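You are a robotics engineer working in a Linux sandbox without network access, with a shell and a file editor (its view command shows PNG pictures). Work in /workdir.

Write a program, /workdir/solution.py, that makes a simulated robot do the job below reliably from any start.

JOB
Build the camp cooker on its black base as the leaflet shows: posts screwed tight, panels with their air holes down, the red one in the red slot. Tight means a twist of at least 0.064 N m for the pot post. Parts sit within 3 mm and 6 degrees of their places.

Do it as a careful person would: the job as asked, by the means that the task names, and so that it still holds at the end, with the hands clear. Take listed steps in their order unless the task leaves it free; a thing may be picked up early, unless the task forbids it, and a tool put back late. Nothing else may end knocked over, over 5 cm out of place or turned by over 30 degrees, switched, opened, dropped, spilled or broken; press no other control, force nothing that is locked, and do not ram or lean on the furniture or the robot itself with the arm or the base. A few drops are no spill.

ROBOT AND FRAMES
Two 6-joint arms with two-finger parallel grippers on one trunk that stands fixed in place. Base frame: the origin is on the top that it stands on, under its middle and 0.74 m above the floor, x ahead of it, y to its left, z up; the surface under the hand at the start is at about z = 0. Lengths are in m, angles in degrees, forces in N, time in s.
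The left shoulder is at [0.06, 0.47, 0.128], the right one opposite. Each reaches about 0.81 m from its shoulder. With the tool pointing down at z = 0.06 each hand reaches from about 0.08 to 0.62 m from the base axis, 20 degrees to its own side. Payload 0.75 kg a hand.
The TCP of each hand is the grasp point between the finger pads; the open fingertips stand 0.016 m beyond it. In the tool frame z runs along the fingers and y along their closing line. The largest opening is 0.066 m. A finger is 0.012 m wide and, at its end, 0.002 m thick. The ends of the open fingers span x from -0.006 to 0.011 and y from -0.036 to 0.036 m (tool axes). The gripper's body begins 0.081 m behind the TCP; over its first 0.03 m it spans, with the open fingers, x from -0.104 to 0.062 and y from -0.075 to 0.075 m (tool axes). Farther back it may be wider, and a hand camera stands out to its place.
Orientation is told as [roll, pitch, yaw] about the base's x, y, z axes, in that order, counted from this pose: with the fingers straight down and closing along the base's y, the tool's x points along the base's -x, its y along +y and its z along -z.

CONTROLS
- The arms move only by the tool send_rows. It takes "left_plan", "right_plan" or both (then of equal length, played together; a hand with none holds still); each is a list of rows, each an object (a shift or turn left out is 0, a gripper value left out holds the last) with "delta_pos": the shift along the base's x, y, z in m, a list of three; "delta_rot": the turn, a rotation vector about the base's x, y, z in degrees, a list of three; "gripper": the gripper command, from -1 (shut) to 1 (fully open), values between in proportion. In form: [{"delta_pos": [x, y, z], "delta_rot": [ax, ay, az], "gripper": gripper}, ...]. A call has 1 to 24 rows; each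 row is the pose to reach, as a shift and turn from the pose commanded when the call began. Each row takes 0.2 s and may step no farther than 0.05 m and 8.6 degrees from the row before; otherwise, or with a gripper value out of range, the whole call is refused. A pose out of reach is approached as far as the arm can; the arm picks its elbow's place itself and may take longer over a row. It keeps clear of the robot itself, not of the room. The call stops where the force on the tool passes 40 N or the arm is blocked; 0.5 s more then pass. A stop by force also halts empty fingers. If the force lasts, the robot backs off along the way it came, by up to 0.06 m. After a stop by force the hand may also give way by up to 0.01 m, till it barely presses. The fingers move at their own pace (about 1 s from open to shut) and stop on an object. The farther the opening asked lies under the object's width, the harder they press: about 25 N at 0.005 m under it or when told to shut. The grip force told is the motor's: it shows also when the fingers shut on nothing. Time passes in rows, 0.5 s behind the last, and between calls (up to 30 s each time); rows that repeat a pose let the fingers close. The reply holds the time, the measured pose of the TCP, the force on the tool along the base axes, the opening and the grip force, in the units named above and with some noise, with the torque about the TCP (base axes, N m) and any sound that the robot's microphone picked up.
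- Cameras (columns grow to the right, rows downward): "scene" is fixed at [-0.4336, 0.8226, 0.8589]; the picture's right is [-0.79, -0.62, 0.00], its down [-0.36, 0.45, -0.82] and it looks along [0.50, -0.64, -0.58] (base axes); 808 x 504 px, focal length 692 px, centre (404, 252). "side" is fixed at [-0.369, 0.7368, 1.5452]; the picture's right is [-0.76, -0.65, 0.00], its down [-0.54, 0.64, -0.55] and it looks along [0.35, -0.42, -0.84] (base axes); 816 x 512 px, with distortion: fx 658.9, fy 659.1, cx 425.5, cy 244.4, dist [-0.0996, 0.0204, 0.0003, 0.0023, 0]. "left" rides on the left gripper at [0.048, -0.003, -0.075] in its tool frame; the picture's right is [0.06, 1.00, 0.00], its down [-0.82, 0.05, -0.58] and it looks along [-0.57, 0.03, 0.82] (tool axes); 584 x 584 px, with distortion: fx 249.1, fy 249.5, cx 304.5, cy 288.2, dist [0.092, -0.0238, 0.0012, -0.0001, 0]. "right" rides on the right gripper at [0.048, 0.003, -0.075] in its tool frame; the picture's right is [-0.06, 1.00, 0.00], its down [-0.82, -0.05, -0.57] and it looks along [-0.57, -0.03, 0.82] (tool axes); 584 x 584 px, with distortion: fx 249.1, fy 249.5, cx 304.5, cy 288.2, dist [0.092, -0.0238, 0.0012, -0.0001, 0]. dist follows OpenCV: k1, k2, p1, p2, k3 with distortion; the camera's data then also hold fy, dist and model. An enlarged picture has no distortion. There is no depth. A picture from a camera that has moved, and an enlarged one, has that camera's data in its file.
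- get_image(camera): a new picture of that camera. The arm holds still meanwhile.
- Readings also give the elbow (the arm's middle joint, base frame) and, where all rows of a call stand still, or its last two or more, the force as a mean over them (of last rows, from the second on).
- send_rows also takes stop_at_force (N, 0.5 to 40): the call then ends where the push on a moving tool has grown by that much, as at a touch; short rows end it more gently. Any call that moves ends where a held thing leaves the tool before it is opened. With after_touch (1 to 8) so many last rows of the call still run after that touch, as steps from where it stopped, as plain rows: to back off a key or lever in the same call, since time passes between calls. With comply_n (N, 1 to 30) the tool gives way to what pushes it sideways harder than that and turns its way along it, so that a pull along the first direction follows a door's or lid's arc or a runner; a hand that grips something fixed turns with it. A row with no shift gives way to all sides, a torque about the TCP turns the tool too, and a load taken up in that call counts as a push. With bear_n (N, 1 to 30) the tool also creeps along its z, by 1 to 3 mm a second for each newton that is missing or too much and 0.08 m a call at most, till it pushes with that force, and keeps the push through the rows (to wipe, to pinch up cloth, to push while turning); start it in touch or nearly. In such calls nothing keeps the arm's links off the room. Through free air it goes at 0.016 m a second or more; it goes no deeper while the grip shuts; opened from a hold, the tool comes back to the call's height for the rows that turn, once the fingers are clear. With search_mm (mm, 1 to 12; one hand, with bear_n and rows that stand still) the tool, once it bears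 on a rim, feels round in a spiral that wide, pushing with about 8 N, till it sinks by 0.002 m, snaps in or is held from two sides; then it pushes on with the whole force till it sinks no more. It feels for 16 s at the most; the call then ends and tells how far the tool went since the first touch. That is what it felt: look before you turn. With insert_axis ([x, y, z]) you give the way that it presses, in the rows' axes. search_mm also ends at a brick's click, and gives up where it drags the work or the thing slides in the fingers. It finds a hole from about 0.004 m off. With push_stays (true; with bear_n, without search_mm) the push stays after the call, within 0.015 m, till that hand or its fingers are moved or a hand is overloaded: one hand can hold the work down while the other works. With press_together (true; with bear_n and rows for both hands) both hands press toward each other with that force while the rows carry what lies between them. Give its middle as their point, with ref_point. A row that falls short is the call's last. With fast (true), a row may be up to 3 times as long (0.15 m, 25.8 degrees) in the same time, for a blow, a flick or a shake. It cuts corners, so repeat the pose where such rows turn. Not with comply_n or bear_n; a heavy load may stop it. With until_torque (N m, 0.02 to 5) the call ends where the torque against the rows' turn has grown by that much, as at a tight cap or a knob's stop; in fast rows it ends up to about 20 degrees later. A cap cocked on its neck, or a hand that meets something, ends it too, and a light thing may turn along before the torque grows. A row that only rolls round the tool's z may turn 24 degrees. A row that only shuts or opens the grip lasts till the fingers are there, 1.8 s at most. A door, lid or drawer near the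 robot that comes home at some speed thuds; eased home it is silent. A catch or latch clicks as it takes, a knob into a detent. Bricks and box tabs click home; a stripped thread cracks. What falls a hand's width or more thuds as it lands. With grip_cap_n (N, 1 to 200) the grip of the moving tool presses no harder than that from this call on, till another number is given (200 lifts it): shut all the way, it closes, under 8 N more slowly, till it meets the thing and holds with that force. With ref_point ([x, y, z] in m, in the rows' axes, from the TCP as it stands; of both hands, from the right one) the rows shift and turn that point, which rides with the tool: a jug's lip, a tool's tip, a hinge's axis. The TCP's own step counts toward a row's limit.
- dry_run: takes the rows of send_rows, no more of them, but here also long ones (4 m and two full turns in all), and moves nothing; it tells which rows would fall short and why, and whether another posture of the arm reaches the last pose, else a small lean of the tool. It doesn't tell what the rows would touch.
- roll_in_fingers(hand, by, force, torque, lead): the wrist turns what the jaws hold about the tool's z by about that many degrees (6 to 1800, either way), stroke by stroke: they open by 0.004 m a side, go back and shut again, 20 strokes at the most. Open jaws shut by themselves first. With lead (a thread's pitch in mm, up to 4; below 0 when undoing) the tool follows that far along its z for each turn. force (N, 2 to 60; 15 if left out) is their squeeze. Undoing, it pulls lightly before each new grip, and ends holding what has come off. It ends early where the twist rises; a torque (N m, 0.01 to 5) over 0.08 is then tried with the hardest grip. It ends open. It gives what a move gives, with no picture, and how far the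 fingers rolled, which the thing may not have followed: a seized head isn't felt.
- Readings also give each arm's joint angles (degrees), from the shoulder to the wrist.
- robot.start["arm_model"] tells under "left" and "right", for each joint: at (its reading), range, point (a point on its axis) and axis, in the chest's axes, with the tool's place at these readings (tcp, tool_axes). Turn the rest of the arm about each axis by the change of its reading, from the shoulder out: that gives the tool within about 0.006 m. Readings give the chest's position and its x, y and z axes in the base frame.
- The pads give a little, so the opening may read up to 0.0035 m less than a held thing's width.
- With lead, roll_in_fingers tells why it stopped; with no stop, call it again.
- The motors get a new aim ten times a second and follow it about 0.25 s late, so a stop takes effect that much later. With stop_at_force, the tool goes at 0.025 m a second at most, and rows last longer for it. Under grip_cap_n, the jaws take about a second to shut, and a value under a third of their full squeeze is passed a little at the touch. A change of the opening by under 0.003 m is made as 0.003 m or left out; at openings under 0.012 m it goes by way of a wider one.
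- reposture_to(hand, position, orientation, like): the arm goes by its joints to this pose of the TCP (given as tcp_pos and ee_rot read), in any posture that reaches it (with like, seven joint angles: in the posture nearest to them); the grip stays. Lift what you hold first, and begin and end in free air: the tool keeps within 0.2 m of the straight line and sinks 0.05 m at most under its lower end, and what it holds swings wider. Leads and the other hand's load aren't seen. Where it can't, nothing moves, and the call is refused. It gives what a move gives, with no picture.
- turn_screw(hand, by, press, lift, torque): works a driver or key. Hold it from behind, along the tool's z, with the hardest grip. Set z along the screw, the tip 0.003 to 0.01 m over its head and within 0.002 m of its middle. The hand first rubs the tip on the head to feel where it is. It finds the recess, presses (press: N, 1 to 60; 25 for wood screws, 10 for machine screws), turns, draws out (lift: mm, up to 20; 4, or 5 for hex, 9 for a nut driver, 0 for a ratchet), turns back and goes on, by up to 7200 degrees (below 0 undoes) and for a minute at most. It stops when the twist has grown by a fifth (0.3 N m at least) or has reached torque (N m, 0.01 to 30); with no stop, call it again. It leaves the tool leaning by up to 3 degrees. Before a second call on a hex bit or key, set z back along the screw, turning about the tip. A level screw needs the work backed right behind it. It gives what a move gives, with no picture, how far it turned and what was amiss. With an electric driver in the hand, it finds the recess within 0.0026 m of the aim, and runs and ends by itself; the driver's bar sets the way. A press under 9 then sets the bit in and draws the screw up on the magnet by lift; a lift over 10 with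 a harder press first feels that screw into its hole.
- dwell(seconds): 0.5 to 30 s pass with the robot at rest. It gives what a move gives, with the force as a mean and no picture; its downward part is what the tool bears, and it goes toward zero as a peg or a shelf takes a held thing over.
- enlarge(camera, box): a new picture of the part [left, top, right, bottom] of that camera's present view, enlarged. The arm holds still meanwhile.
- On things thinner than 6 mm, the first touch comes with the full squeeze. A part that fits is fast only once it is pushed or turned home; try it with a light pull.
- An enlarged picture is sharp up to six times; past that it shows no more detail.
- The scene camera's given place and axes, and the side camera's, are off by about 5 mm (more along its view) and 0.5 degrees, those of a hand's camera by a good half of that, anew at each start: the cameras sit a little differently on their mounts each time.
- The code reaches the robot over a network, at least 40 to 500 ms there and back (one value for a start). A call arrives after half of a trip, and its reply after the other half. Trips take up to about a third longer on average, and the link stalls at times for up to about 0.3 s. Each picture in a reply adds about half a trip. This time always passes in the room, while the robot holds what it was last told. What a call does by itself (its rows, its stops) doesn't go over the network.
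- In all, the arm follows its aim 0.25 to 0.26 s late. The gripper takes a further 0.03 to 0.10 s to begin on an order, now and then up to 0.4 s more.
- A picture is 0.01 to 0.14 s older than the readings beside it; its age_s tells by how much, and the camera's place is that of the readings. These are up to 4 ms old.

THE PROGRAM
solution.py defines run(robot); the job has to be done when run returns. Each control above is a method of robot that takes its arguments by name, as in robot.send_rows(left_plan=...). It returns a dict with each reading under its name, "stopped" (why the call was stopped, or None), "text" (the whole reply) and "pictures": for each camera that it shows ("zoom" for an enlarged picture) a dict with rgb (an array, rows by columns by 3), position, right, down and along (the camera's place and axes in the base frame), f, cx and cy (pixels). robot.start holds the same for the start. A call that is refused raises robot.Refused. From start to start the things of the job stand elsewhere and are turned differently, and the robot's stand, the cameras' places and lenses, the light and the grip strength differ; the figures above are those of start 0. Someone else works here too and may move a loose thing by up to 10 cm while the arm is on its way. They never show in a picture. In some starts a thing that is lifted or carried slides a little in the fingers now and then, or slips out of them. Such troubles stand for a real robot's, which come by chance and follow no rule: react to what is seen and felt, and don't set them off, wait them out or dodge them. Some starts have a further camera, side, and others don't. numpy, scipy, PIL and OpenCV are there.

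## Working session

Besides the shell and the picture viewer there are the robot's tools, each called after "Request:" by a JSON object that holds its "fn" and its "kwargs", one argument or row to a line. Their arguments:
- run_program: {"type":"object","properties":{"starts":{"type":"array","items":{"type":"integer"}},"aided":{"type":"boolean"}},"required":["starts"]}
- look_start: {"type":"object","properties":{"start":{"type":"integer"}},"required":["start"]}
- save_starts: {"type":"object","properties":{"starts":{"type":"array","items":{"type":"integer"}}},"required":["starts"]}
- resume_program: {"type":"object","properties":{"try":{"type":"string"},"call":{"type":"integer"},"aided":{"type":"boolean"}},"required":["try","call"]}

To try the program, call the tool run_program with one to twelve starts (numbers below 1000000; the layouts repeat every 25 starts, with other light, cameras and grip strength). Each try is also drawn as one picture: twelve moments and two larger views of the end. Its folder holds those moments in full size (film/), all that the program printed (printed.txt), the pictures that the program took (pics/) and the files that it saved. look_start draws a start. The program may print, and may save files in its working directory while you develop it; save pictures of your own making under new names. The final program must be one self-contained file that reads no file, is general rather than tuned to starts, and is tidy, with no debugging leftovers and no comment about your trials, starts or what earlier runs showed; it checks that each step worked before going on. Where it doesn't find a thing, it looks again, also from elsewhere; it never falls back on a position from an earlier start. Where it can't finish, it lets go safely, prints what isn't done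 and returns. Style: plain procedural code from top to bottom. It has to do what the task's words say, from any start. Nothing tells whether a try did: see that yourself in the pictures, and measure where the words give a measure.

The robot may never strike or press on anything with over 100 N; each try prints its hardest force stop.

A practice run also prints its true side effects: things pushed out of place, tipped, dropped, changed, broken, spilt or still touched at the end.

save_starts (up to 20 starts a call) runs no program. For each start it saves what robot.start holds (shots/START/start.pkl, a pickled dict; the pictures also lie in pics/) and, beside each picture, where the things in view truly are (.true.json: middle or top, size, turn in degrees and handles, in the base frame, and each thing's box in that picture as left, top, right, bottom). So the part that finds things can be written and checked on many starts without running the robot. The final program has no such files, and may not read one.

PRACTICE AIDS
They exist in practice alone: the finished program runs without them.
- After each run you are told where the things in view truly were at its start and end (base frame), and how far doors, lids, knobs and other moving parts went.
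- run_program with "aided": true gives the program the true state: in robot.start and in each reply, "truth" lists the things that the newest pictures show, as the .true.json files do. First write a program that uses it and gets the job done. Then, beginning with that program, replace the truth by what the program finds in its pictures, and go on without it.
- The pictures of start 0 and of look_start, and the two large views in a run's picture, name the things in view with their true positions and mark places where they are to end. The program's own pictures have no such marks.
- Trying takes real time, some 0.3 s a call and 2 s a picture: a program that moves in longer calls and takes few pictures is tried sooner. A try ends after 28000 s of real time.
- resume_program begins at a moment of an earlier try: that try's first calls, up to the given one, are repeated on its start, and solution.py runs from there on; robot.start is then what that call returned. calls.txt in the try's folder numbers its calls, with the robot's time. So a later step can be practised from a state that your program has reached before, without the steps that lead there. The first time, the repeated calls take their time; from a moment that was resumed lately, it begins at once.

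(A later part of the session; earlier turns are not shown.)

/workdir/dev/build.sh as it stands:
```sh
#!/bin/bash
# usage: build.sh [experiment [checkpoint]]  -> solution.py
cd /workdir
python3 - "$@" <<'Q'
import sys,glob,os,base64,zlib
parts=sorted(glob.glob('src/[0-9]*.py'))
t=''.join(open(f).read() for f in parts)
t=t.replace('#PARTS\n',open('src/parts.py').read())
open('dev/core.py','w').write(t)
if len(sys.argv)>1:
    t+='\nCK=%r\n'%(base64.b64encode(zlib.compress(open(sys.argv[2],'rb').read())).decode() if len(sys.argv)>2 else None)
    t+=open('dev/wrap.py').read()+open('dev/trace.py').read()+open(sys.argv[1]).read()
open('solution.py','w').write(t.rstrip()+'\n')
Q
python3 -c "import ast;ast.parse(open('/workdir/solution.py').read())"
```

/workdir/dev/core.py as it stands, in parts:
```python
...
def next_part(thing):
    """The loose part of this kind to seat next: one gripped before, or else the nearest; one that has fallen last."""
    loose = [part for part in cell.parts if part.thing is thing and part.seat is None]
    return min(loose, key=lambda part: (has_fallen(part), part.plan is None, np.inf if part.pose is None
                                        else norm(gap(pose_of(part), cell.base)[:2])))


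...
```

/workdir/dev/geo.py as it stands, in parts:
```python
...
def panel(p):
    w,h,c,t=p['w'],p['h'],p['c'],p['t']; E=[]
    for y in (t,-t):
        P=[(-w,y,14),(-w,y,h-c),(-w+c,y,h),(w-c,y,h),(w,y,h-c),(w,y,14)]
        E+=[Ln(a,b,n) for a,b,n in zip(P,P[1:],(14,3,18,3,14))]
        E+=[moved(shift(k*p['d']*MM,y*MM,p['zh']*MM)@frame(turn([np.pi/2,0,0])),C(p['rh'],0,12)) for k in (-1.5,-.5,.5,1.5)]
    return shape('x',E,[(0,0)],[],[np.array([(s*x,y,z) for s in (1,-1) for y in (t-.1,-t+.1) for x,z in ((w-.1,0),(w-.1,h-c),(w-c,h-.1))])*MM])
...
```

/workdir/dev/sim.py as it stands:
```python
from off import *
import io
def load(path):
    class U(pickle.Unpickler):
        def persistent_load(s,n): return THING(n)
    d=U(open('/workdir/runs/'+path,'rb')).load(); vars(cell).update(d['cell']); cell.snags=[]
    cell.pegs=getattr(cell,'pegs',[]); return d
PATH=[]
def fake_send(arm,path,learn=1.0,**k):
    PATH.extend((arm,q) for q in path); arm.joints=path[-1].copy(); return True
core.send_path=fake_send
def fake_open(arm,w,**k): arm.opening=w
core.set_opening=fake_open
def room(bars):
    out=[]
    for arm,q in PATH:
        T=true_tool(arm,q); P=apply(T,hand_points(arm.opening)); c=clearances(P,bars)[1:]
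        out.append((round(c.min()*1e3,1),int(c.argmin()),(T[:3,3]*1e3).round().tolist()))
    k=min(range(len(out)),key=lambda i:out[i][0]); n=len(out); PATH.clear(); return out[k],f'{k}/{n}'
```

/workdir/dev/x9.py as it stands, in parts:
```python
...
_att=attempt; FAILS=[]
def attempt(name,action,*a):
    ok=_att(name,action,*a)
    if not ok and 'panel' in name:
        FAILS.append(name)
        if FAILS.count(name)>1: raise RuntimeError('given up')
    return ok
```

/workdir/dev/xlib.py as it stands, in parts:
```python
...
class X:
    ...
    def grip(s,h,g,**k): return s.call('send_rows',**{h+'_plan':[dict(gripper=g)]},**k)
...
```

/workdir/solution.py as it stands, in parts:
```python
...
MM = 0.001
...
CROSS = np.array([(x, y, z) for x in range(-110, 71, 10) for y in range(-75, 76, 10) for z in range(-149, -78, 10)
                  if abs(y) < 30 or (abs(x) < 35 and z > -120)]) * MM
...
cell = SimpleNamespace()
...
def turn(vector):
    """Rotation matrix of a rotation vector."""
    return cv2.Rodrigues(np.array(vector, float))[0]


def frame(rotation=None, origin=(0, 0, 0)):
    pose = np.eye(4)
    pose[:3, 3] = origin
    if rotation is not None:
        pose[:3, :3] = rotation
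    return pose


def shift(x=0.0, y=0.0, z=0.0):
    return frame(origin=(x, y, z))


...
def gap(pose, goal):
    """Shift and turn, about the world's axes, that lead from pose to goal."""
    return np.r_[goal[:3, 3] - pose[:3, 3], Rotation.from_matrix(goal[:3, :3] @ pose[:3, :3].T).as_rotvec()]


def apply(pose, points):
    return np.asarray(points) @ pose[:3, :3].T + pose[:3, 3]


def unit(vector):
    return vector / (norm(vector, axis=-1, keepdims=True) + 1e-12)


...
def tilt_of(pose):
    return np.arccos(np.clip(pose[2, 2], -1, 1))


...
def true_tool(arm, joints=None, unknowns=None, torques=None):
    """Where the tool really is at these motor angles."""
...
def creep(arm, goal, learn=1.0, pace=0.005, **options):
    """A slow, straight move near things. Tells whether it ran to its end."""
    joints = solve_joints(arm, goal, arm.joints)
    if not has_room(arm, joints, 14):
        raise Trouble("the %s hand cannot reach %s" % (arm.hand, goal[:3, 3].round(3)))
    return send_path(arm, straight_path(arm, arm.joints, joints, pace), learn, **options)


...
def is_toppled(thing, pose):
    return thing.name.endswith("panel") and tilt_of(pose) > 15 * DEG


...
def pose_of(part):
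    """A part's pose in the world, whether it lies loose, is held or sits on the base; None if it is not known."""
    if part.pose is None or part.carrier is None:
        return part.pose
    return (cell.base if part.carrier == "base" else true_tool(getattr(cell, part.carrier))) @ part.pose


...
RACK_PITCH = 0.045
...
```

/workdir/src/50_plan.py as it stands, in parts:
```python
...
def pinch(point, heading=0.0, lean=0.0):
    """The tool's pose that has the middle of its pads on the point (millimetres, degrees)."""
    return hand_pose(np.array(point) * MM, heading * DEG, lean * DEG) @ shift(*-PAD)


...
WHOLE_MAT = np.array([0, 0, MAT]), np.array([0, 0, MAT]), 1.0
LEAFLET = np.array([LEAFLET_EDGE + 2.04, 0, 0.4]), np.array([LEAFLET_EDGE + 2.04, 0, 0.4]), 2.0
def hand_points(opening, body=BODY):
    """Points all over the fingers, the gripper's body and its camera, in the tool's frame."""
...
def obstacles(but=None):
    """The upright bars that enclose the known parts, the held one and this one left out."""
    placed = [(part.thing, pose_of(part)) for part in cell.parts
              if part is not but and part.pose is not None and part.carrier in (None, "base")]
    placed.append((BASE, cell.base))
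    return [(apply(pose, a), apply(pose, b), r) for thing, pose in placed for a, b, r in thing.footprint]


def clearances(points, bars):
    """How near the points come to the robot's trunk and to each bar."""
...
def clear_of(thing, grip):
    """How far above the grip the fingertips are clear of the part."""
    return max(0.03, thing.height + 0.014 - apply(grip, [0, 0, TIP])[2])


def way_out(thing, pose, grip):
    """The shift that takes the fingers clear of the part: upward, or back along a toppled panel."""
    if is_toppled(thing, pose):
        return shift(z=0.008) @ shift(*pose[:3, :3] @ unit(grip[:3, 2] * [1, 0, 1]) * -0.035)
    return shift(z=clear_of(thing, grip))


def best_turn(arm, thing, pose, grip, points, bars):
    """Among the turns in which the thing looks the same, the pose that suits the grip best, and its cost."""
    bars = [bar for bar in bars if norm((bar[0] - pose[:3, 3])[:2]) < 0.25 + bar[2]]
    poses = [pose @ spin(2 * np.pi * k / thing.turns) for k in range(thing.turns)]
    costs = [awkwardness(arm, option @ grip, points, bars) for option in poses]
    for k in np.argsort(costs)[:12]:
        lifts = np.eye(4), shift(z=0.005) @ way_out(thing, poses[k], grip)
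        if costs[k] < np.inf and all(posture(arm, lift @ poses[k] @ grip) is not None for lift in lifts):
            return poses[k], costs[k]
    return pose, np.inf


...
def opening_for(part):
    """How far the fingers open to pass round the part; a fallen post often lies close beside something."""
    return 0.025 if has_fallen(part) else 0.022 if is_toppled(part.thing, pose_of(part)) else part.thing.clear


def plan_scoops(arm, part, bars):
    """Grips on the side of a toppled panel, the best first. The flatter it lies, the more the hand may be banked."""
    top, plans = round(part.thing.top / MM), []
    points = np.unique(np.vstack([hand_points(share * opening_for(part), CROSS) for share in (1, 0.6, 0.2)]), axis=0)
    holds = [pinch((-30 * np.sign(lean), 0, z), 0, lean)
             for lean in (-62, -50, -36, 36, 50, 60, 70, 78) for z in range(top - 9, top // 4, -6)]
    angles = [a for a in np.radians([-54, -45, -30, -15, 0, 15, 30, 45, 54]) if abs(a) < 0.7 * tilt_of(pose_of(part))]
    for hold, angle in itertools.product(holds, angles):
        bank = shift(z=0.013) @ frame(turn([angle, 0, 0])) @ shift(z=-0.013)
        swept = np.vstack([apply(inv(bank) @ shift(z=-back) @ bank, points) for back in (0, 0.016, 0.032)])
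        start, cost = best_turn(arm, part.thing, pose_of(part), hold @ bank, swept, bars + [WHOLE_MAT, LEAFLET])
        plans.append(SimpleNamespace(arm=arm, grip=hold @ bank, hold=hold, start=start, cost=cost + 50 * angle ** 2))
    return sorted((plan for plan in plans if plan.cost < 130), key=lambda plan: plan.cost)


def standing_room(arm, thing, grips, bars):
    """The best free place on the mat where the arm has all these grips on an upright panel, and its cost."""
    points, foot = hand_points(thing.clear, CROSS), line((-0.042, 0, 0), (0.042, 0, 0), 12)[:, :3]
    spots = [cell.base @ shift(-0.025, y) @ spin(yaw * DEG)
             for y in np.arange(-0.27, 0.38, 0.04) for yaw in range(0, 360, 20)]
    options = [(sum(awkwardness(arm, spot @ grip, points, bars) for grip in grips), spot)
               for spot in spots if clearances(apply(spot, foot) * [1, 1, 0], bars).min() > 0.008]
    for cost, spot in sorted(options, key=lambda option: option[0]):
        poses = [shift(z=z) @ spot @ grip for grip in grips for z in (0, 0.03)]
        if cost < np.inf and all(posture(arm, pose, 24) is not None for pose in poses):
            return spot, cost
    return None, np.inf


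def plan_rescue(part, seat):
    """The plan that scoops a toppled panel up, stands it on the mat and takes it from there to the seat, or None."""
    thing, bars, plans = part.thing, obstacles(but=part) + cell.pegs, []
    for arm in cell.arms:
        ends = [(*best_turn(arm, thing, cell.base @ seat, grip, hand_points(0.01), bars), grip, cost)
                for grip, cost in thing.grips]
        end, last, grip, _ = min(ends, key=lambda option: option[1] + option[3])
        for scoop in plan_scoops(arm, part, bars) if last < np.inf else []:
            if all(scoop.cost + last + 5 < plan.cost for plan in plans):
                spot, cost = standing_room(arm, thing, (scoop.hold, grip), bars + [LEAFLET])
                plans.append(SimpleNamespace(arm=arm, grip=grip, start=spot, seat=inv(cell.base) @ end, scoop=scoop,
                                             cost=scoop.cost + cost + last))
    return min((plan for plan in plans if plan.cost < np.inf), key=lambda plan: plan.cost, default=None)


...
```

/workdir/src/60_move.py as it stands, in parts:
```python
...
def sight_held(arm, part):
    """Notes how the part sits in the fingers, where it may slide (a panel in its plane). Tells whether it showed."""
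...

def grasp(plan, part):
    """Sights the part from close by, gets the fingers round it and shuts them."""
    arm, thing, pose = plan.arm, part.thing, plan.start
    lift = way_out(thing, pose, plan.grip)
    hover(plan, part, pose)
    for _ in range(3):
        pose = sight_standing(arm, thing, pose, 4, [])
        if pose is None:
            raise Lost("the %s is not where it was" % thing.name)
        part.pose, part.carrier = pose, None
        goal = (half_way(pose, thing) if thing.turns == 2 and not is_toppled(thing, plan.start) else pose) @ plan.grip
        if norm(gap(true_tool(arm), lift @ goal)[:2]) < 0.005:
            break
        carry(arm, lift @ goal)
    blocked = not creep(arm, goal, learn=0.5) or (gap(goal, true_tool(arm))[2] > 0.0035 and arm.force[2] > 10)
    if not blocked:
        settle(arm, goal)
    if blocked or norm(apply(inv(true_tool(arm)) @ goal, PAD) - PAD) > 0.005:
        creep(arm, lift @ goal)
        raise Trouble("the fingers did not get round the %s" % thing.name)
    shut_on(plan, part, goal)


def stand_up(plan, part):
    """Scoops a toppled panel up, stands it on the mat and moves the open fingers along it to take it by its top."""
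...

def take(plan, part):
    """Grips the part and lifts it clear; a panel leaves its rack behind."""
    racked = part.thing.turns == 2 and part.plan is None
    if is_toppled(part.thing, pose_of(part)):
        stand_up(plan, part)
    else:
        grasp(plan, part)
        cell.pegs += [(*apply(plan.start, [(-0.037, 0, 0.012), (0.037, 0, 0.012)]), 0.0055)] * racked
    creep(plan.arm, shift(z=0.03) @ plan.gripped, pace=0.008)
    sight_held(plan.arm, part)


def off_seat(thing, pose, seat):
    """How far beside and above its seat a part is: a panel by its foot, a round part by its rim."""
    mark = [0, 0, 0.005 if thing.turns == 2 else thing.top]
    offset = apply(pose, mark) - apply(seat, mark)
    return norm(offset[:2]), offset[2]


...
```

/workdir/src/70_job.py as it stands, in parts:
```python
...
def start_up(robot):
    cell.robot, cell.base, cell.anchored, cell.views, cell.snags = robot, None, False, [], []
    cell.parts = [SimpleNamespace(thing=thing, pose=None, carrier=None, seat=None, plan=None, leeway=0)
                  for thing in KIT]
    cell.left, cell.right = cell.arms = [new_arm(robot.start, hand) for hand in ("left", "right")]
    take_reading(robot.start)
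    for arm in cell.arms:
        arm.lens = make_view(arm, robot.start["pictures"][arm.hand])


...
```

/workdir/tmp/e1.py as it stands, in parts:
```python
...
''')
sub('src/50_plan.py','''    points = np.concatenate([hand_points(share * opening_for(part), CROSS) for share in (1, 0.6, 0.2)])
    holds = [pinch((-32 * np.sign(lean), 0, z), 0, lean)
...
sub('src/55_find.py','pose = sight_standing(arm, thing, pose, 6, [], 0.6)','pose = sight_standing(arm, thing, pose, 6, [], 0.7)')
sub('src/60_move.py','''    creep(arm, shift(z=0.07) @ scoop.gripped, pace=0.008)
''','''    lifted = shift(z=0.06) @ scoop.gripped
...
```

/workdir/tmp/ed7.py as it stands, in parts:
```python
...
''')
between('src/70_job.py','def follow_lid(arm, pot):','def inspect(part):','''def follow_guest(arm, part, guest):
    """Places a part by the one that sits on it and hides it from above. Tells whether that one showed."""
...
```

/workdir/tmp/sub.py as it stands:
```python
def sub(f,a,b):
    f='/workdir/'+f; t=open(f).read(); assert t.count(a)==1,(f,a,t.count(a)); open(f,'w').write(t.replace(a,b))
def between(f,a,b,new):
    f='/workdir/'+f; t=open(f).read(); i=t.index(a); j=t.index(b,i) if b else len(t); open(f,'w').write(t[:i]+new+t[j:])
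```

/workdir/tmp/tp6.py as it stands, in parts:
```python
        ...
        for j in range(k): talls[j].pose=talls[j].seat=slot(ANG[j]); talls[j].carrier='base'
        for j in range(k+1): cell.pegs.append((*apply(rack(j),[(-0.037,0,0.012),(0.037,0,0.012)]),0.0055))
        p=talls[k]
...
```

```bash
cd /workdir; for s in 102 103 104 105 106; do echo == $s; awk '/scoop/{p=1} p&&/scoop|creep|settle|grip /{print} /RECOVER|RESCUED/{if(p)print; p=0}' runs/061_start$s/trace.txt | awk '/scoop/{n=0} {n++} n<=6||/RECOVER|RESCUED/' | grep -v "22 ->" | cut -c1-115 | head -$([ $s = 106 ] && echo 70 || echo 18); done
```

```text
== 102
   scoop right 63 (30 58 lean -50) bank 45 spot [305.7 -238.1] 141 c159 t335
 take tall panel c159 t335 right cost 63.9 at [305.7 -238.1 9.0] grip [0.0 0.0 77.0] lean 0
   creep  c165 t355 off [-0.5 -0.3 -1.0 -0.3 0.2 -0.0] z 30.9 F [-1.4 -4.5 -0.2]
   settle c165 t355 off [-0.5 -0.3 -1.0 -0.3 0.2 -0.0] z 30.9 F [-1.4 -4.5 -0.2]
   grip   c166 t356 0 -> 7.5 33.2N
   RESCUED c180 t384
   scoop left 20 (-30 28 lean 60) bank 15 spot [301.8 121.8] -39 c242 t501
 take tall panel c242 t501 left cost 23.6 at [301.8 121.8 8.8] grip [0.0 0.0 77.0] lean 30
   creep  c246 t518 off [-1.1 1.6 -0.4 0.2 0.5 0.1] z 41.5 F [-0.7 1.5 1.4]
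   settle c247 t519 off [-0.4 0.5 -0.8 0.2 0.2 -0.2] z 41.0 F [-1.2 1.8 0.9]
   grip   c248 t521 0 -> 0.9 33.2N
   RESCUED c263 t550
   scoop left 26 (-30 28 lean 50) bank 15 spot [302.3 81.6] -19 c319 t665
 take tall panel c319 t665 left cost 28.8 at [302.3 81.6 9.0] grip [0.0 0.0 77.0] lean 30
   creep  c323 t681 off [-2.6 -1.7 -0.7 0.2 0.4 -0.5] z 40.9 F [-4.5 0.2 1.7]
   settle c326 t684 off [-0.7 -2.1 0.1 -0.3 0.0 -0.3] z 41.5 F [-5.0 -1.8 3.2]
   grip   c327 t686 0 -> 0.9 32.7N
   RESCUED c342 t713
== 103
   scoop left 27 (-30 40 lean 50) bank 15 spot [327.3 150.9] -21 c300 t549
 take tall panel c300 t549 left cost 34.8 at [327.3 150.9 8.9] grip [0.0 0.0 77.0] lean 30
   creep  c304 t564 off [-3.7 -4.9 0.7 0.1 -0.5 -1.2] z 52.0 F [-4.4 -0.2 2.1]
   settle c307 t566 off [-1.8 -3.5 -0.2 -0.4 0.2 -0.5] z 51.2 F [-7.2 -5.5 4.3]
   grip   c308 t568 0 -> 1.2 26.9N
   RESCUED c321 t591
   scoop left 59 (-30 46 lean 70) bank -45 spot [327.1 111.6] -41 c379 t704
 take tall panel c379 t704 left cost 60.2 at [327.1 111.6 9.3] grip [0.0 0.0 77.0] lean 10
   creep  c384 t722 off [-0.5 0.2 -0.6 0.5 -0.1 0.2] z 30.0 F [-1.1 1.5 0.4]
   settle c384 t722 off [-0.5 0.2 -0.6 0.5 -0.1 0.2] z 30.0 F [-1.1 1.5 0.4]
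   grip   c385 t724 0 -> 9.4 26.9N
   RESCUED c399 t754
== 104
   scoop left 17 (-30 34 lean 50) bank 15 spot [296.4 131.1] -19 c351 t674
 take tall panel c351 t674 left cost 19.3 at [296.4 131.1 8.8] grip [0.0 0.0 77.0] lean 20
   creep  c355 t689 off [0.9 0.6 1.4 0.1 -0.3 0.1] z 49.9 F [-2.6 0.3 0.8]
   settle c356 t690 off [1.0 0.4 0.0 -0.1 0.1 -0.0] z 48.5 F [-1.0 1.2 0.2]
   grip   c357 t691 0 -> 0.7 33.1N
   RESCUED c370 t717
   scoop left 59 (-30 46 lean 70) bank -45 spot [296.3 130.5] -19 c434 t836
 take tall panel c434 t836 left cost 59.6 at [296.3 130.5 9.4] grip [0.0 0.0 77.0] lean 0
   creep  c439 t857 off [-0.9 1.2 -0.8 0.2 0.0 -0.4] z 30.9 F [-1.7 1.5 0.6]
   settle c441 t859 off [0.4 -0.4 -1.0 0.1 0.1 0.0] z 30.6 F [-1.6 1.9 -0.1]
   grip   c442 t860 0 -> 9.2 32.9N
   RESCUED c456 t890
== 105
   scoop left 61 (-30 46 lean 70) bank -45 spot [308.6 128.9] -19 c248 t501
 take tall panel c248 t501 left cost 63.4 at [308.6 128.9 9.2] grip [0.0 0.0 77.0] lean 20
   creep  c253 t524 off [0.0 1.0 -0.7 0.5 0.2 0.0] z 30.7 F [-2.1 2.2 1.6]
   settle c254 t526 off [0.6 -0.0 -1.1 0.1 0.3 -0.1] z 30.4 F [-1.7 1.2 0.4]
   grip   c255 t527 0 -> 3.3 25.7N
 RECOVER tall panel c256 t528 Lost('a part slipped out of the left hand') open 0.0
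   scoop left 109 (-30 46 lean 70) bank -45 spot [307.1 288.9] 21 c267 t564
 take tall panel c267 t564 left cost 112.0 at [307.1 288.9 9.2] grip [0.0 0.0 77.0] lean 20
   creep  c272 t591 off [-5.2 -17.3 9.6 -0.9 -1.3 -2.4] z 40.8 F [-6.5 -4.1 17.1]
   creep  c273 t594 off [14.7 10.7 -0.8 -0.1 -0.8 1.3] z 38.4 F [4.3 0.2 5.9]
 RECOVER tall panel c273 t594 Trouble('the fingers did not get round the tall panel') open 20.1
   scoop left 114 (-30 46 lean 70) bank -45 spot [307.8 208.9] 21 c284 t625
 take tall panel c284 t625 left cost 116.6 at [307.8 208.9 9.2] grip [0.0 0.0 77.0] lean 20
   creep  c289 t663 off [-16.1 -20.3 8.3 -0.4 -0.6 -2.9] z 39.5 F [-16.1 -1.6 20.1]
   creep  c290 t665 off [9.5 10.7 -7.0 0.5 0.4 1.0] z 32.2 F [-1.4 2.2 0.0]
 RECOVER tall panel c290 t665 Trouble('the fingers did not get round the tall panel') open 22.4
   scoop left 114 (30 76 lean -36) bank 54 spot [307.4 248.9] -59 c301 t696
 take tall panel c301 t696 left cost 115.9 at [307.4 248.9 9.2] grip [0.0 0.0 77.0] lean 20
== 106
   scoop right 68 (30 76 lean -62) bank 45 spot [313.8 -322.6] 120 c164 t316
 take tall panel c164 t316 right cost 68.5 at [313.8 -322.6 8.9] grip [0.0 0.0 77.0] lean 0
   creep  c170 t336 off [-10.3 4.7 -1.0 0.3 0.4 0.8] z 32.1 F [-3.1 -3.2 -1.0]
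   settle c173 t339 off [-9.5 5.0 -0.9 0.5 0.3 0.6] z 32.2 F [-3.8 8.8 -2.1]
   creep  c174 t342 off [15.4 -4.1 0.7 0.1 -0.3 -0.3] z 42.7 F [1.9 14.3 -2.7]
 RECOVER tall panel c174 t342 Trouble('the fingers did not get round the tall panel') open 22.3
   scoop right 85 (30 76 lean -62) bank 45 spot [313.3 -242.6] 140 c187 t374
 take tall panel c187 t374 right cost 85.6 at [313.3 -242.6 8.9] grip [0.0 0.0 77.0] lean 0
   creep  c195 t399 off [-12.6 5.4 -0.2 -0.2 -0.0 1.0] z 30.3 F [-4.4 -3.6 1.5]
   settle c198 t402 off [-11.5 7.3 0.2 0.2 0.1 1.3] z 30.8 F [-9.9 -2.5 4.6]
   creep  c199 t405 off [39.5 -21.4 -3.1 -0.3 -0.3 -4.3] z 35.5 F [1.7 3.6 -1.4]
 RECOVER tall panel c199 t405 Trouble('the fingers did not get round the tall panel') open 22.3
   scoop right 78 (-30 46 lean 50) bank -54 spot [312.8 -162.6] 0 c211 t439
 take tall panel c211 t439 right cost 78.8 at [312.8 -162.6 8.9] grip [0.0 0.0 77.0] lean 0
   creep  c217 t462 off [1.8 -3.8 -2.6 -0.5 0.3 -0.2] z 30.3 F [-3.6 -8.4 1.6]
   settle c220 t465 off [2.5 -3.4 -2.5 -0.7 -0.1 -0.6] z 30.4 F [-4.0 -13.4 4.9]
   grip   c221 t466 0 -> 14.3 0.1N
 RECOVER tall panel c223 t471 Lost('the tall panel is not in the fingers') open 14.3
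   scoop right 87 (-30 64 lean 60) bank -54 spot [313.8 -322.6] -20 c239 t511
 take tall panel c239 t511 right cost 88.1 at [313.8 -322.6 8.9] grip [0.0 0.0 77.0] lean 0
   creep  c247 t533 off [-6.2 4.3 0.7 0.2 0.2 0.6] z 33.4 F [-4.5 -5.1 -0.8]
   settle c250 t536 off [-5.8 4.3 -0.0 0.0 -0.0 0.8] z 32.8 F [-3.7 5.7 -1.2]
   creep  c251 t539 off [11.2 -2.4 2.9 0.5 -0.6 -0.4] z 43.6 F [2.4 10.1 0.5]
 RECOVER tall panel c251 t539 Trouble('the fingers did not get round the tall panel') open 22.8
   scoop right 88 (30 58 lean -50) bank 54 spot [312.8 -162.6] 160 c264 t575
 take tall panel c264 t575 right cost 89.3 at [312.8 -162.6 8.9] grip [0.0 0.0 77.0] lean 0
   creep  c272 t599 off [-3.9 -0.2 -1.0 -0.1 0.3 -0.3] z 30.0 F [-3.8 -4.6 0.7]
   settle c275 t602 off [-2.6 1.6 -0.3 0.2 0.0 0.0] z 30.7 F [-3.8 -0.8 0.5]
   grip   c276 t603 0 -> 14.1 32.9N
   RESCUED c292 t631
   scoop left 56 (-30 64 lean 78) bank 45 spot [315.3 152.8] -20 c437 t875
 take tall panel c437 t875 left cost 60.3 at [315.3 152.8 9.0] grip [0.0 0.0 77.0] lean 30
   creep  c445 t910 off [-0.7 0.3 1.5 0.1 -0.5 -0.4] z 34.5 F [-1.2 1.0 0.2]
   settle c446 t911 off [-0.7 0.3 0.3 0.4 -0.0 -0.2] z 33.3 F [-1.4 1.8 0.7]
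   grip   c447 t912 0 -> 9.9 32.7N
 RECOVER tall panel c463 t957 Lost('the tall panel is not in the fingers') open 0.0
   scoop left 14 (-30 40 lean 36) bank -15 spot [315.3 232.8] -20 c480 t1002
 take tall panel c480 t1002 left cost 18.2 at [315.3 232.8 9.0] grip [0.0 0.0 77.0] lean 30
   creep  c484 t1016 off [-1.5 -1.2 -0.5 -0.2 -0.1 -0.2] z 47.0 F [-0.6 -2.0 0.9]
   settle c486 t1018 off [0.6 0.3 -0.8 0.2 -0.1 -0.1] z 46.8 F [-0.3 1.9 -1.6]
   grip   c487 t1019 0 -> 0.9 32.9N
 RECOVER tall panel c489 t1025 Lost('a part slipped out of the left hand') open 0.0
   scoop left 51 (-30 64 lean 78) bank 30 spot [315.4 152.6] -20 c597 t1271
 take tall panel c597 t1271 left cost 52.2 at [315.4 152.6 9.6] grip [0.0 0.0 77.0] lean 10
   creep  c602 t1290 off [27.7 6.5 15.6 -3.2 -3.6 1.8] z 49.1 F [16.8 -2.7 14.6]
   creep  c603 t1292 off [-4.6 -1.3 3.4 0.3 0.2 -0.1] z 51.7 F [-1.1 5.0 16.6]
 RECOVER tall panel c603 t1292 Trouble('the fingers did not get round the tall panel') open 22.5
   scoop left 56 (-30 64 lean 78) bank 30 spot [315.4 72.6] -20 c614 t1323
 take tall panel c614 t1323 left cost 56.5 at [315.4 72.6 9.6] grip [0.0 0.0 77.0] lean 10
   creep  c619 t1350 off [28.8 6.3 16.0 -3.3 -3.6 1.4] z 49.6 F [16.4 -2.4 15.0]
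   creep  c620 t1351 off [-7.2 -2.8 4.0 0.7 0.5 0.0] z 52.4 F [-5.7 8.7 18.6]
 RECOVER tall panel c620 t1351 Trouble('the fingers did not get round the tall panel') open 22.2
   scoop left 55 (30 70 lean -62) bank -45 spot [315.3 192.6] -120 c631 t1384
 take tall panel c631 t1384 left cost 56.1 at [315.3 192.6 9.6] grip [0.0 0.0 77.0] lean 10
   creep  c636 t1407 off [1.2 1.6 -3.2 0.2 0.0 0.2] z 32.3 F [3.1 -3.5 -0.8]
   settle c638 t1409 off [0.4 0.0 0.1 0.1 -0.1 -0.0] z 35.5 F [0.7 -0.9 -1.0]
   grip   c639 t1410 0 -> 8.9 33.1N
   RESCUED c654 t1443
   scoop left 75 (-30 28 lean 36) bank 54 spot [315.3 272.6] 0 c675 t1496
 take tall panel c675 t1496 left cost 76.0 at [315.3 272.6 9.6] grip [0.0 0.0 77.0] lean 10
   creep  c680 t1516 off [2.6 2.0 -0.1 -0.2 -0.2 0.2] z 29.6 F [3.8 -1.1 0.1]
   settle c683 t1519 off [-1.5 0.1 -0.5 0.3 0.3 0.1] z 29.1 F [-2.5 2.0 4.9]
   grip   c684 t1521 0 -> 0.0 24.7N
 RECOVER tall panel c685 t1524 Lost('the tall panel is not in the fingers') open 0.0
   scoop left 73 (30 64 lean -36) bank 54 spot [315.3 232.6] -60 c696 t1558
 take tall panel c696 t1558 left cost 73.3 at [315.3 232.6 9.6] grip [0.0 0.0 77.0] lean 10
   creep  c702 t1582 off [0.1 -2.8 -1.1 0.3 0.2 -0.0] z 29.5 F [2.3 -4.6 1.5]
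   settle c705 t1584 off [-0.8 -1.3 -1.0 -0.3 -0.0 -0.3] z 29.7 F [3.8 -10.4 -2.2]
   grip   c706 t1586 0 -> 14.3 33.4N
   RESCUED c720 t1612
```

```bash
cd /workdir/tmp; cat > e2.py <<'E'
from sub import *
sub('src/50_plan.py','''def way_out(thing, pose, grip):
    """The shift that takes the fingers clear of the part: upward, or back along a toppled panel."""
    if is_toppled(thing, pose):
        return shift(z=0.008) @ shift(*pose[:3, :3] @ unit(grip[:3, 2] * [1, 0, 1]) * -0.035)
    return shift(z=clear_of(thing, grip))
''','''def way_out(thing, pose, grip, spare=0.0):
    """The shift that takes the fingers clear of the part: upward, or back along a toppled panel."""
    if is_toppled(thing, pose):
        return shift(z=0.008) @ shift(*pose[:3, :3] @ unit(grip[:3, 2] * [1, 0, 1]) * -(0.035 + spare))
    return shift(z=clear_of(thing, grip) + spare)
''')
sub('src/50_plan.py','lifts = np.eye(4), shift(z=0.005) @ way_out(thing, poses[k], grip)','lifts = np.eye(4), way_out(thing, poses[k], grip, 0.005)')
between('src/50_plan.py','def plan_scoops(','def standing_room(','''def plan_scoops(arm, part, bars):
    """Grips on the side of a toppled panel, the best first. The flatter it lies, the more the hand may be banked.

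    Each grip that has failed lowers the cost that is still worth a try.
    """
    thing, pose, top, plans = part.thing, pose_of(part), round(part.thing.top / MM), []
    points = np.unique(np.vstack([hand_points(share * opening_for(part), CROSS) for share in (1, 0.6, 0.2)]), axis=0)
    holds = [pinch((-30 * np.sign(lean), 0, z), 0, lean)
             for lean in (-62, -50, -36, 36, 50, 60, 70, 78) for z in range(top - 9, top // 4, -6)]
    angles = [a for a in np.radians([-54, -45, -30, -15, 0, 15, 30, 45, 54]) if abs(a) < 0.7 * tilt_of(pose)]
    for hold, angle in itertools.product(holds, angles):
        bank = shift(z=0.013) @ frame(turn([angle, 0, 0])) @ shift(z=-0.013)
        swept = np.vstack([apply(inv(bank) @ shift(z=-back) @ bank, points) for back in (0, 0.016, 0.032)])
        start, cost = best_turn(arm, thing, pose, hold @ bank, swept, bars + [WHOLE_MAT, LEAFLET])
        plan = SimpleNamespace(arm=arm, grip=hold @ bank, hold=hold, start=start, cost=cost + 50 * angle ** 2)
        hovering = apply(way_out(thing, start, plan.grip) @ start @ plan.grip, points)
        if plan.cost < 110 - 5 * len(cell.snags) and clearances(hovering, obstacles(but=part)).min() > 0.008:
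            plans.append(plan)
    return sorted(plans, key=lambda plan: plan.cost)


''')
sub('src/50_plan.py','''    thing, bars, plans = part.thing, obstacles(but=part) + cell.pegs, []
    for arm in cell.arms:
        ends''','''    thing, bars, plans = part.thing, obstacles(but=part) + cell.pegs + cell.racks, []
    for arm in cell.arms:
        ends''')
sub('src/60_move.py','''def grasp(plan, part):
    """Sights the part from close by, gets the fingers round it and shuts them."""
    arm, thing, pose = plan.arm, part.thing, plan.start
    lift = way_out(thing, pose, plan.grip)
''','''def feel_way(arm, goal, lift):
    """Edges the fingers from the lifted goal to the goal, a little at a time. Tells whether nothing held them up."""
    stages = [shift(*share * lift[:3, 3]) @ goal for share in (1, 0.75, 0.5, 0.25, 0)]
    return all(creep(arm, stage, learn=0.5) and norm(gap(true_tool(arm), stage)[:3]) < 0.006 for stage in stages)


def grasp(plan, part):
    """Sights the part from close by, gets the fingers round it and shuts them."""
    arm, thing, pose = plan.arm, part.thing, plan.start
    lift, toppled = way_out(thing, pose, plan.grip), is_toppled(thing, pose)
''')
sub('src/60_move.py','if thing.turns == 2 and not is_toppled(thing, plan.start) else pose)','if thing.turns == 2 and not toppled else pose)')
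sub('src/60_move.py','''    blocked = not creep(arm, goal, learn=0.5) or (gap(goal, true_tool(arm))[2] > 0.0035 and arm.force[2] > 10)
''','''    arrived = feel_way(arm, goal, lift) if toppled else creep(arm, goal, learn=0.5)
    blocked = not arrived or (gap(goal, true_tool(arm))[2] > 0.0035 and arm.force[2] > 10)
''')
between('src/60_move.py','def take(','def off_seat(','''def take(plan, part):
    """Grips the part and lifts it clear. A panel's first place tells where the racks round it are."""
    racked = part.thing.turns == 2 and part.plan is None
    if is_toppled(part.thing, pose_of(part)):
        stand_up(plan, part)
    else:
        grasp(plan, part)
        if racked:
            cell.racks = [(*apply(plan.start, [(x, k * RACK_PITCH, 0.012) for x in (-0.039, 0.039)]), 0.0058)
                          for k in range(-2, 3)]
    creep(plan.arm, shift(z=0.03) @ plan.gripped, pace=0.008)
    sight_held(plan.arm, part)


''')
sub('src/70_job.py','cell.robot, cell.base, cell.anchored, cell.views, cell.snags = robot, None, False, [], []','cell.robot, cell.base, cell.anchored, cell.views, cell.snags, cell.racks = robot, None, False, [], [], []')
sub('tmp/tp6.py','for j in range(k+1): cell.pegs.append((*apply(rack(j),[(-0.037,0,0.012),(0.037,0,0.012)]),0.0055))','cell.racks=[(*apply(rack(j),[(-0.039,0,0.012),(0.039,0,0.012)]),0.0058) for j in range(k-2,k+3)]')
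E
cat sub.py; python3 e2.py; cd ..; dev/build.sh dev/x9.py; grep -n "^def standing_room\|^def off_seat\|^def plan_scoops" solution.py; grep -n "pegs" dev/wrap.py dev/sim.py; cd tmp; (python3 tp6.py 041_start304/ck_14.pkl > a.txt & python3 tp6.py 042_start307/ck_14.pkl > b.txt; wait); cut -c1-150 a.txt b.txt
```

```text
def sub(f,a,b):
    f='/workdir/'+f; t=open(f).read(); assert t.count(a)==1,(f,a,t.count(a)); open(f,'w').write(t.replace(a,b))
def between(f,a,b,new):
    f='/workdir/'+f; t=open(f).read(); i=t.index(a); j=t.index(b,i) if b else len(t); open(f,'w').write(t[:i]+new+t[j:])
1067:def plan_scoops(arm, part, bars):
1088:def standing_room(arm, thing, grips, bars):
1572:def off_seat(thing, pose, seat):
dev/sim.py:7:    cell.pegs=getattr(cell,'pegs',[]); return d
0 lean+ None 0s 26
0 lean-red right cost 26.2 scoop 22.9 (30 76 lean -62) bank 15 axis [ 0.85  0.17 -0.5 ] room [12.88 17.57 18.91] q [ 78.  61.  38. -63.  64. -46.] spo
1 lean+ left cost 29.5 scoop 26.3 (-30 28 lean 50) bank 15 axis [ 0.74 -0.12 -0.66] room [ 0.81 12.25 26.23] q [  50.    3.  143. -104.   29.  168.] s
1 flat- None 41s 43
2 lean+ left cost 56.6 scoop 53.6 (-30 76 lean 36) bank -15 axis [ 0.57 -0.64 -0.51] room [-1.15 -1.12 44.74] q [  1.  -6. 152. 104.  41. -82.] spot 2
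2 flat- left cost 62.5 scoop 59.3 (-30 64 lean 78) bank -45 axis [ 0.68  0.18 -0.71] room [ 1.56 31.06 37.41] q [ 61.  16. 123. -66.  49.  37.] spot 1
3 lean+ left cost 40.4 scoop 36.6 (-30 76 lean 36) bank -15 axis [ 0.57 -0.64 -0.51] room [-1.19 44.74 56.78] q [-12.  -5. 151.  92.  48. -80.] spot 2
3 flat- left cost 63.4 scoop 59.4 (-30 64 lean 78) bank -45 axis [ 0.68  0.18 -0.71] room [ 1.56 29.81 39.99] q [ 56.  11. 131. -72.  45.  40.] spot 1
4 flat- left cost 63.1 scoop 59.7 (-30 64 lean 78) bank -45 axis [ 0.68  0.18 -0.71] room [ 1.56 14.96 30.64] q [ 51.   7. 139. -78.  41.  42.] spot 1
4 flat+ None 4s 7
[[-175.0, 175.0], [-104.0, 70.0], [2.0, 178.0], [-175.0, 175.0], [-105.0, 126.0], [-175.0, 175.0]]
0 lean+ None 0s 49
0 lean-red right cost 21.7 scoop 18.0 (30 76 lean -62) bank 15 axis [ 0.85  0.18 -0.5 ] room [13.62 16.55 17.41] q [ 77.  47.  66. -70.  57. -37.] spo
1 lean+ left cost 26.1 scoop 20.4 (-30 28 lean 50) bank 15 axis [ 0.74 -0.1  -0.66] room [ 4.67 11.87 29.85] q [ 57.   8. 136. -90.  33. 161.] spot 17
1 flat- left cost 99.1 scoop 93.2 (30 52 lean -50) bank 54 axis [ 0.42  0.41 -0.81] room [ 2.36  8.16 21.35] q [  63.   32.   89.  -35.   73. -147.] s
2 lean+ left cost 23.4 scoop 20.2 (-30 28 lean 50) bank 15 axis [ 0.74 -0.1  -0.66] room [ 4.82 11.87 27.06] q [ 52.   3. 143. -99.  30. 166.] spot 17
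2 flat- left cost 63.3 scoop 60.1 (-30 64 lean 78) bank -45 axis [ 0.68  0.2  -0.71] room [ 1.17 35.23 38.38] q [ 65.  22. 113. -58.  53.  32.] spot 1
3 lean+ None 3s 0
3 flat- left cost 65.0 scoop 60.2 (-30 64 lean 78) bank -45 axis [ 0.68  0.2  -0.71] room [ 1.17 30.42 31.76] q [ 61.  16. 123. -62.  49.  35.] spot 1
4 flat- left cost 63.8 scoop 60.6 (-30 64 lean 78) bank -45 axis [ 0.68  0.2  -0.71] room [ 1.17 21.88 34.48] q [ 57.  11. 131. -68.  46.  38.] spot 1
4 flat+ None 5s 3
[[-175.0, 175.0], [-104.0, 70.0], [2.0, 178.0], [-175.0, 175.0], [-105.0, 126.0], [-175.0, 175.0]]
```

```bash
cd /workdir; echo 'say=print' >> dev/x9.py; sed -i "s/if FAILS.count(name)>1: raise RuntimeError('given up')/return True/" dev/x9.py; python3 - <<'E'
t=open('/workdir/dev/x9.py').read()
t=t.replace("""        FAILS.append(name)
        return True""","""        FAILS.append(name); cell.snags=[]
        bad=next_part(a[0]); bad.seat=shift(1,1,1)
        for arm in cell.arms: _att('letting go',let_go,arm)
        return True""")
open('/workdir/dev/x9.py','w').write(t)
E
tail -14 dev/x9.py; dev/build.sh dev/x9.py
```

```text
            c=apply(part.pose,[0,0,part.thing.top/2]); say('   error',F(min((c-to_world(t[0]) for t in loose()),key=norm)*1e3))
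def body(robot):
    STEPS[:]=ALL[:6]+ALL[14:20]
    _run(robot)
_att=attempt; FAILS=[]
def attempt(name,action,*a):
    ok=_att(name,action,*a)
    if not ok and 'panel' in name:
        FAILS.append(name); cell.snags=[]
        bad=next_part(a[0]); bad.seat=shift(1,1,1)
        for arm in cell.arms: _att('letting go',let_go,arm)
        return True
    return ok
say=print
```

Request:
{"fn": "run_program", "kwargs": {
  "starts": [101,105,106,107,108],
  "aided": true
}}

```text
start 101: the program ran to its end; ended at 1450 s after 602 calls; force stops 0; side effects: none; picture: runs/062_start101/film.png
truly, at the start (base frame, m): priming pan middle [0.143, -0.043, 0.008], turned 12.0 degrees; red can stove middle [0.443, -0.225, 0.032], turned -54.0 degrees; copper filler cover middle [0.34, -0.22, 0.018], turned -90.0 degrees; pot ring middle [0.217, -0.352, 0.02], turned -160.0 degrees; blue brew pot middle [0.41, -0.36, 0.044], turned -90.0 degrees; blue brew lid middle [0.254, 0.338, 0.024], turned -74.0 degrees; low windscreen panel middle [0.4, 0.1, 0.032], turned 0.0 degrees; tall windscreen panel middle [0.4, 0.147, 0.052], turned 0.0 degrees; tall windscreen panel middle [0.4, 0.192, 0.052], turned 0.0 degrees; tall windscreen panel middle [0.4, 0.237, 0.052], turned 0.0 degrees; tall windscreen panel middle [0.4, 0.282, 0.052], turned 0.0 degrees; tall windscreen panel middle [0.4, 0.327, 0.052], turned 0.0 degrees; pot post middle [0.265, 0.095, 0.051], turned -90.0 degrees; pot post middle [0.265, 0.15, 0.051], turned -90.0 degrees; pot post middle [0.265, 0.205, 0.051], turned -90.0 degrees; cooker base middle [0.335, -0.055, 0.02], turned -90.0 degrees
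truly, at the end (base frame, m): priming pan middle [0.143, -0.043, 0.008], turned 12.0 degrees; red can stove middle [0.443, -0.225, 0.032], turned -54.0 degrees; copper filler cover middle [0.34, -0.22, 0.018], turned -90.0 degrees; pot ring middle [0.217, -0.352, 0.02], turned -160.0 degrees; blue brew pot middle [0.41, -0.359, 0.044], turned -90.0 degrees; blue brew lid middle [0.254, 0.338, 0.024], turned -74.0 degrees; low windscreen panel middle [0.258, -0.056, 0.042], turned -90.0 degrees; tall windscreen panel middle [0.377, -0.126, 0.061], turned 30.0 degrees; tall windscreen panel middle [0.297, -0.123, 0.062], turned -29.0 degrees; tall windscreen panel middle [0.413, -0.055, 0.062], turned -89.0 degrees; tall windscreen panel middle [0.373, 0.013, 0.062], turned -29.0 degrees; tall windscreen panel middle [0.392, 0.38, 0.008], turned 0.0 degrees; pot post middle [0.312, -0.096, 0.065], turned -104.0 degrees; pot post middle [0.382, -0.055, 0.065], turned -60.0 degrees; pot post middle [0.311, -0.015, 0.065], turned -105.0 degrees; cooker base middle [0.335, -0.055, 0.02], turned -90.0 degrees

start 105: the program ran to its end; ended at 1422 s after 597 calls; force stops 0; side effects: none; picture: runs/062_start105/film.png
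truly, at the start (base frame, m): priming pan middle [0.173, -0.096, 0.015], turned -22.0 degrees; red can stove middle [0.43, -0.17, 0.032], turned -90.0 degrees; copper filler cover middle [0.361, -0.147, 0.018], turned -99.0 degrees; pot ring middle [0.16, -0.241, 0.017], turned -80.0 degrees; blue brew pot middle [0.41, -0.309, 0.044], turned -90.0 degrees; blue brew lid middle [0.251, 0.375, 0.024], turned -100.0 degrees; low windscreen panel middle [0.4, 0.15, 0.032], turned 0.0 degrees; tall windscreen panel middle [0.4, 0.198, 0.052], turned 0.0 degrees; tall windscreen panel middle [0.4, 0.243, 0.052], turned 0.0 degrees; tall windscreen panel middle [0.4, 0.288, 0.052], turned 0.0 degrees; tall windscreen panel middle [0.4, 0.333, 0.052], turned 0.0 degrees; tall windscreen panel middle [0.4, 0.378, 0.052], turned 0.0 degrees; pot post middle [0.265, 0.145, 0.051], turned -90.0 degrees; pot post middle [0.265, 0.2, 0.051], turned -90.0 degrees; pot post middle [0.265, 0.255, 0.051], turned -90.0 degrees; cooker base middle [0.335, -0.005, 0.02], turned -90.0 degrees
truly, at the end (base frame, m): priming pan middle [0.172, -0.096, 0.014], turned -22.0 degrees; red can stove middle [0.43, -0.17, 0.032], turned -90.0 degrees; copper filler cover middle [0.361, -0.147, 0.018], turned -99.0 degrees; pot ring middle [0.16, -0.241, 0.017], turned -80.0 degrees; blue brew pot middle [0.41, -0.309, 0.044], turned -90.0 degrees; blue brew lid middle [0.251, 0.375, 0.024], turned -100.0 degrees; low windscreen panel middle [0.4, 0.12, 0.01], turned 0.0 degrees; tall windscreen panel middle [0.374, -0.072, 0.062], turned 30.0 degrees; tall windscreen panel middle [0.296, -0.072, 0.062], turned -29.0 degrees; tall windscreen panel middle [0.314, 0.189, 0.01], turned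 -5.0 degrees; tall windscreen panel middle [0.307, 0.143, 0.017], turned -60.0 degrees; tall windscreen panel middle [0.297, 0.063, 0.062], turned -149.0 degrees; pot post middle [0.311, -0.045, 0.065], turned -73.0 degrees; pot post middle [0.382, -0.005, 0.065], turned -89.0 degrees; pot post middle [0.312, 0.036, 0.065], turned -105.0 degrees; green camp t-shirt middle [0.596, -0.435, 0.035], its own corners (two of the hem, then the upper outer ends) [[0.677, -0.439, 0.002], [0.601, -0.458, 0.001], [0.58, -0.336, 0.001], [0.657, -0.508, 0.003]], the middle of its top edge [0.504, -0.382, 0.002], 17% lying open

start 106: the program ran to its end; ended at 1162 s after 595 calls; force stops 0; side effects: none; picture: runs/062_start106/film.png
truly, at the start (base frame, m): priming pan middle [0.178, -0.029, 0.015], turned -57.0 degrees; red can stove middle [0.409, -0.221, 0.032], turned -108.0 degrees; copper filler cover middle [0.34, -0.22, 0.018], turned -90.0 degrees; pot ring middle [0.229, -0.395, 0.02], turned -68.0 degrees; blue brew pot middle [0.41, -0.359, 0.044], turned -90.0 degrees; blue brew lid middle [0.249, 0.339, 0.024], turned -126.0 degrees; low windscreen panel middle [0.4, 0.1, 0.032], turned 0.0 degrees; tall windscreen panel middle [0.4, 0.148, 0.052], turned 0.0 degrees; tall windscreen panel middle [0.4, 0.193, 0.052], turned 0.0 degrees; tall windscreen panel middle [0.4, 0.238, 0.052], turned 0.0 degrees; tall windscreen panel middle [0.4, 0.283, 0.052], turned 0.0 degrees; tall windscreen panel middle [0.4, 0.328, 0.052], turned 0.0 degrees; pot post middle [0.265, 0.095, 0.051], turned -90.0 degrees; pot post middle [0.265, 0.15, 0.051], turned -90.0 degrees; pot post middle [0.265, 0.205, 0.051], turned -90.0 degrees;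 cooker base middle [0.335, -0.055, 0.02], turned -90.0 degrees
truly, at the end (base frame, m): priming pan middle [0.177, -0.029, 0.015], turned -57.0 degrees; red can stove middle [0.409, -0.221, 0.032], turned -108.0 degrees; copper filler cover middle [0.34, -0.22, 0.018], turned -90.0 degrees; pot ring middle [0.229, -0.395, 0.02], turned -68.0 degrees; blue brew pot middle [0.41, -0.359, 0.044], turned -90.0 degrees; blue brew lid middle [0.249, 0.339, 0.024], turned -126.0 degrees; low windscreen panel middle [0.405, 0.084, 0.018], turned 0.0 degrees; tall windscreen panel middle [0.421, 0.142, 0.022], turned 0.0 degrees; tall windscreen panel middle [0.297, -0.123, 0.062], turned -29.0 degrees; tall windscreen panel middle [0.403, 0.218, 0.023], turned 0.0 degrees; tall windscreen panel middle [0.373, 0.014, 0.062], turned 151.0 degrees; tall windscreen panel middle [0.295, 0.013, 0.062], turned 31.0 degrees; pot post middle [0.312, -0.095, 0.065], turned -104.0 degrees; pot post middle [0.311, -0.014, 0.065], turned -2.0 degrees; pot post middle [0.382, -0.054, 0.065], turned -105.0 degrees; cooker base middle [0.335, -0.054, 0.02], turned -89.0 degrees

start 107: the program ran to its end; ended at 1242 s after 545 calls; force stops 0; side effects: none; picture: runs/062_start107/film.png
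truly, at the start (base frame, m): priming pan middle [0.173, -0.008, 0.015], turned 4.0 degrees; red can stove middle [0.43, -0.22, 0.032], turned -90.0 degrees; copper filler cover middle [0.347, -0.234, 0.018], turned 78.0 degrees; pot ring middle [0.26, -0.35, 0.02], turned -90.0 degrees; blue brew pot middle [0.41, -0.359, 0.044], turned -90.0 degrees; blue brew lid middle [0.181, 0.258, 0.023], turned 63.0 degrees; low windscreen panel middle [0.4, 0.1, 0.032], turned 0.0 degrees; tall windscreen panel middle [0.4, 0.148, 0.052], turned 0.0 degrees; tall windscreen panel middle [0.4, 0.193, 0.052], turned 0.0 degrees; tall windscreen panel middle [0.4, 0.238, 0.052], turned 0.0 degrees; tall windscreen panel middle [0.4, 0.283, 0.052], turned 0.0 degrees; tall windscreen panel middle [0.4, 0.328, 0.052], turned 0.0 degrees; pot post middle [0.265, 0.095, 0.051], turned -90.0 degrees; pot post middle [0.265, 0.15, 0.051], turned -90.0 degrees; pot post middle [0.265, 0.205, 0.051], turned -90.0 degrees; cooker base middle [0.335, -0.055, 0.02], turned -90.0 degrees
truly, at the end (base frame, m): priming pan middle [0.173, -0.008, 0.015], turned 4.0 degrees; red can stove middle [0.43, -0.22, 0.032], turned -90.0 degrees; copper filler cover middle [0.347, -0.234, 0.018], turned 78.0 degrees; pot ring middle [0.26, -0.35, 0.02], turned -90.0 degrees; blue brew pot middle [0.41, -0.359, 0.044], turned -90.0 degrees; blue brew lid middle [0.179, 0.258, 0.023], turned 63.0 degrees; low windscreen panel middle [0.401, 0.074, 0.016], turned -1.0 degrees; tall windscreen panel middle [0.376, -0.126, 0.061], turned 30.0 degrees; tall windscreen panel middle [0.42, 0.2, 0.022], turned 12.0 degrees; tall windscreen panel middle [0.413, 0.228, 0.024], turned 14.0 degrees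; tall windscreen panel middle [0.374, 0.012, 0.062], turned 151.0 degrees; tall windscreen panel middle [0.405, 0.391, 0.007], turned 1.0 degrees; pot post middle [0.311, -0.096, 0.065], turned -106.0 degrees; pot post middle [0.381, -0.055, 0.065], turned -58.0 degrees; pot post middle [0.311, -0.014, 0.065], turned -89.0 degrees; green camp t-shirt middle [0.596, -0.485, 0.035], its own corners (two of the hem, then the upper outer ends) [[0.677, -0.489, 0.002], [0.601, -0.508, 0.001], [0.58, -0.386, 0.001], [0.657, -0.558, 0.003]], the middle of its top edge [0.504, -0.432, 0.002], 17% lying open

start 108: the program ran to its end; ended at 1799 s after 796 calls; force stops 0; side effects: none; picture: runs/062_start108/film.png
truly, at the start (base frame, m): priming pan middle [0.218, -0.218, 0.017], turned -55.0 degrees; red can stove middle [0.413, -0.244, 0.032], turned -3.0 degrees; copper filler cover middle [0.34, -0.22, 0.018], turned -90.0 degrees; pot ring middle [0.26, -0.35, 0.02], turned -90.0 degrees; blue brew pot middle [0.41, -0.359, 0.044], turned -90.0 degrees; blue brew lid middle [0.198, 0.372, 0.023], turned 8.0 degrees; low windscreen panel middle [0.4, 0.1, 0.032], turned 0.0 degrees; tall windscreen panel middle [0.4, 0.148, 0.052], turned 0.0 degrees; tall windscreen panel middle [0.4, 0.193, 0.052], turned 0.0 degrees; tall windscreen panel middle [0.4, 0.238, 0.052], turned 0.0 degrees; tall windscreen panel middle [0.4, 0.283, 0.052], turned 0.0 degrees; tall windscreen panel middle [0.4, 0.328, 0.052], turned 0.0 degrees; pot post middle [0.265, 0.095, 0.051], turned -90.0 degrees; pot post middle [0.265, 0.15, 0.051], turned -90.0 degrees; pot post middle [0.265, 0.205, 0.051], turned -90.0 degrees; cooker base middle [0.335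, -0.055, 0.02], turned -90.0 degrees
truly, at the end (base frame, m): priming pan middle [0.218, -0.218, 0.017], turned -55.0 degrees; red can stove middle [0.413, -0.244, 0.032], turned -3.0 degrees; copper filler cover middle [0.34, -0.22, 0.018], turned -90.0 degrees; pot ring middle [0.26, -0.35, 0.02], turned -90.0 degrees; blue brew pot middle [0.41, -0.359, 0.044], turned -90.0 degrees; blue brew lid middle [0.198, 0.373, 0.023], turned 8.0 degrees; low windscreen panel middle [0.417, 0.063, 0.01], turned -12.0 degrees; tall windscreen panel middle [0.4, 0.186, 0.051], turned 0.0 degrees; tall windscreen panel middle [0.374, 0.013, 0.062], turned -29.0 degrees; tall windscreen panel middle [0.413, -0.055, 0.062], turned 91.0 degrees; tall windscreen panel middle [0.296, 0.013, 0.062], turned -149.0 degrees; tall windscreen panel middle [0.399, 0.377, 0.008], turned 3.0 degrees; pot post middle [0.311, -0.095, 0.065], turned -107.0 degrees; pot post middle [0.382, -0.054, 0.065], turned -60.0 degrees; pot post middle [0.312, -0.014, 0.065], turned -89.0 degrees; cooker base middle [0.335, -0.055, 0.02], turned -90.0 degrees
```

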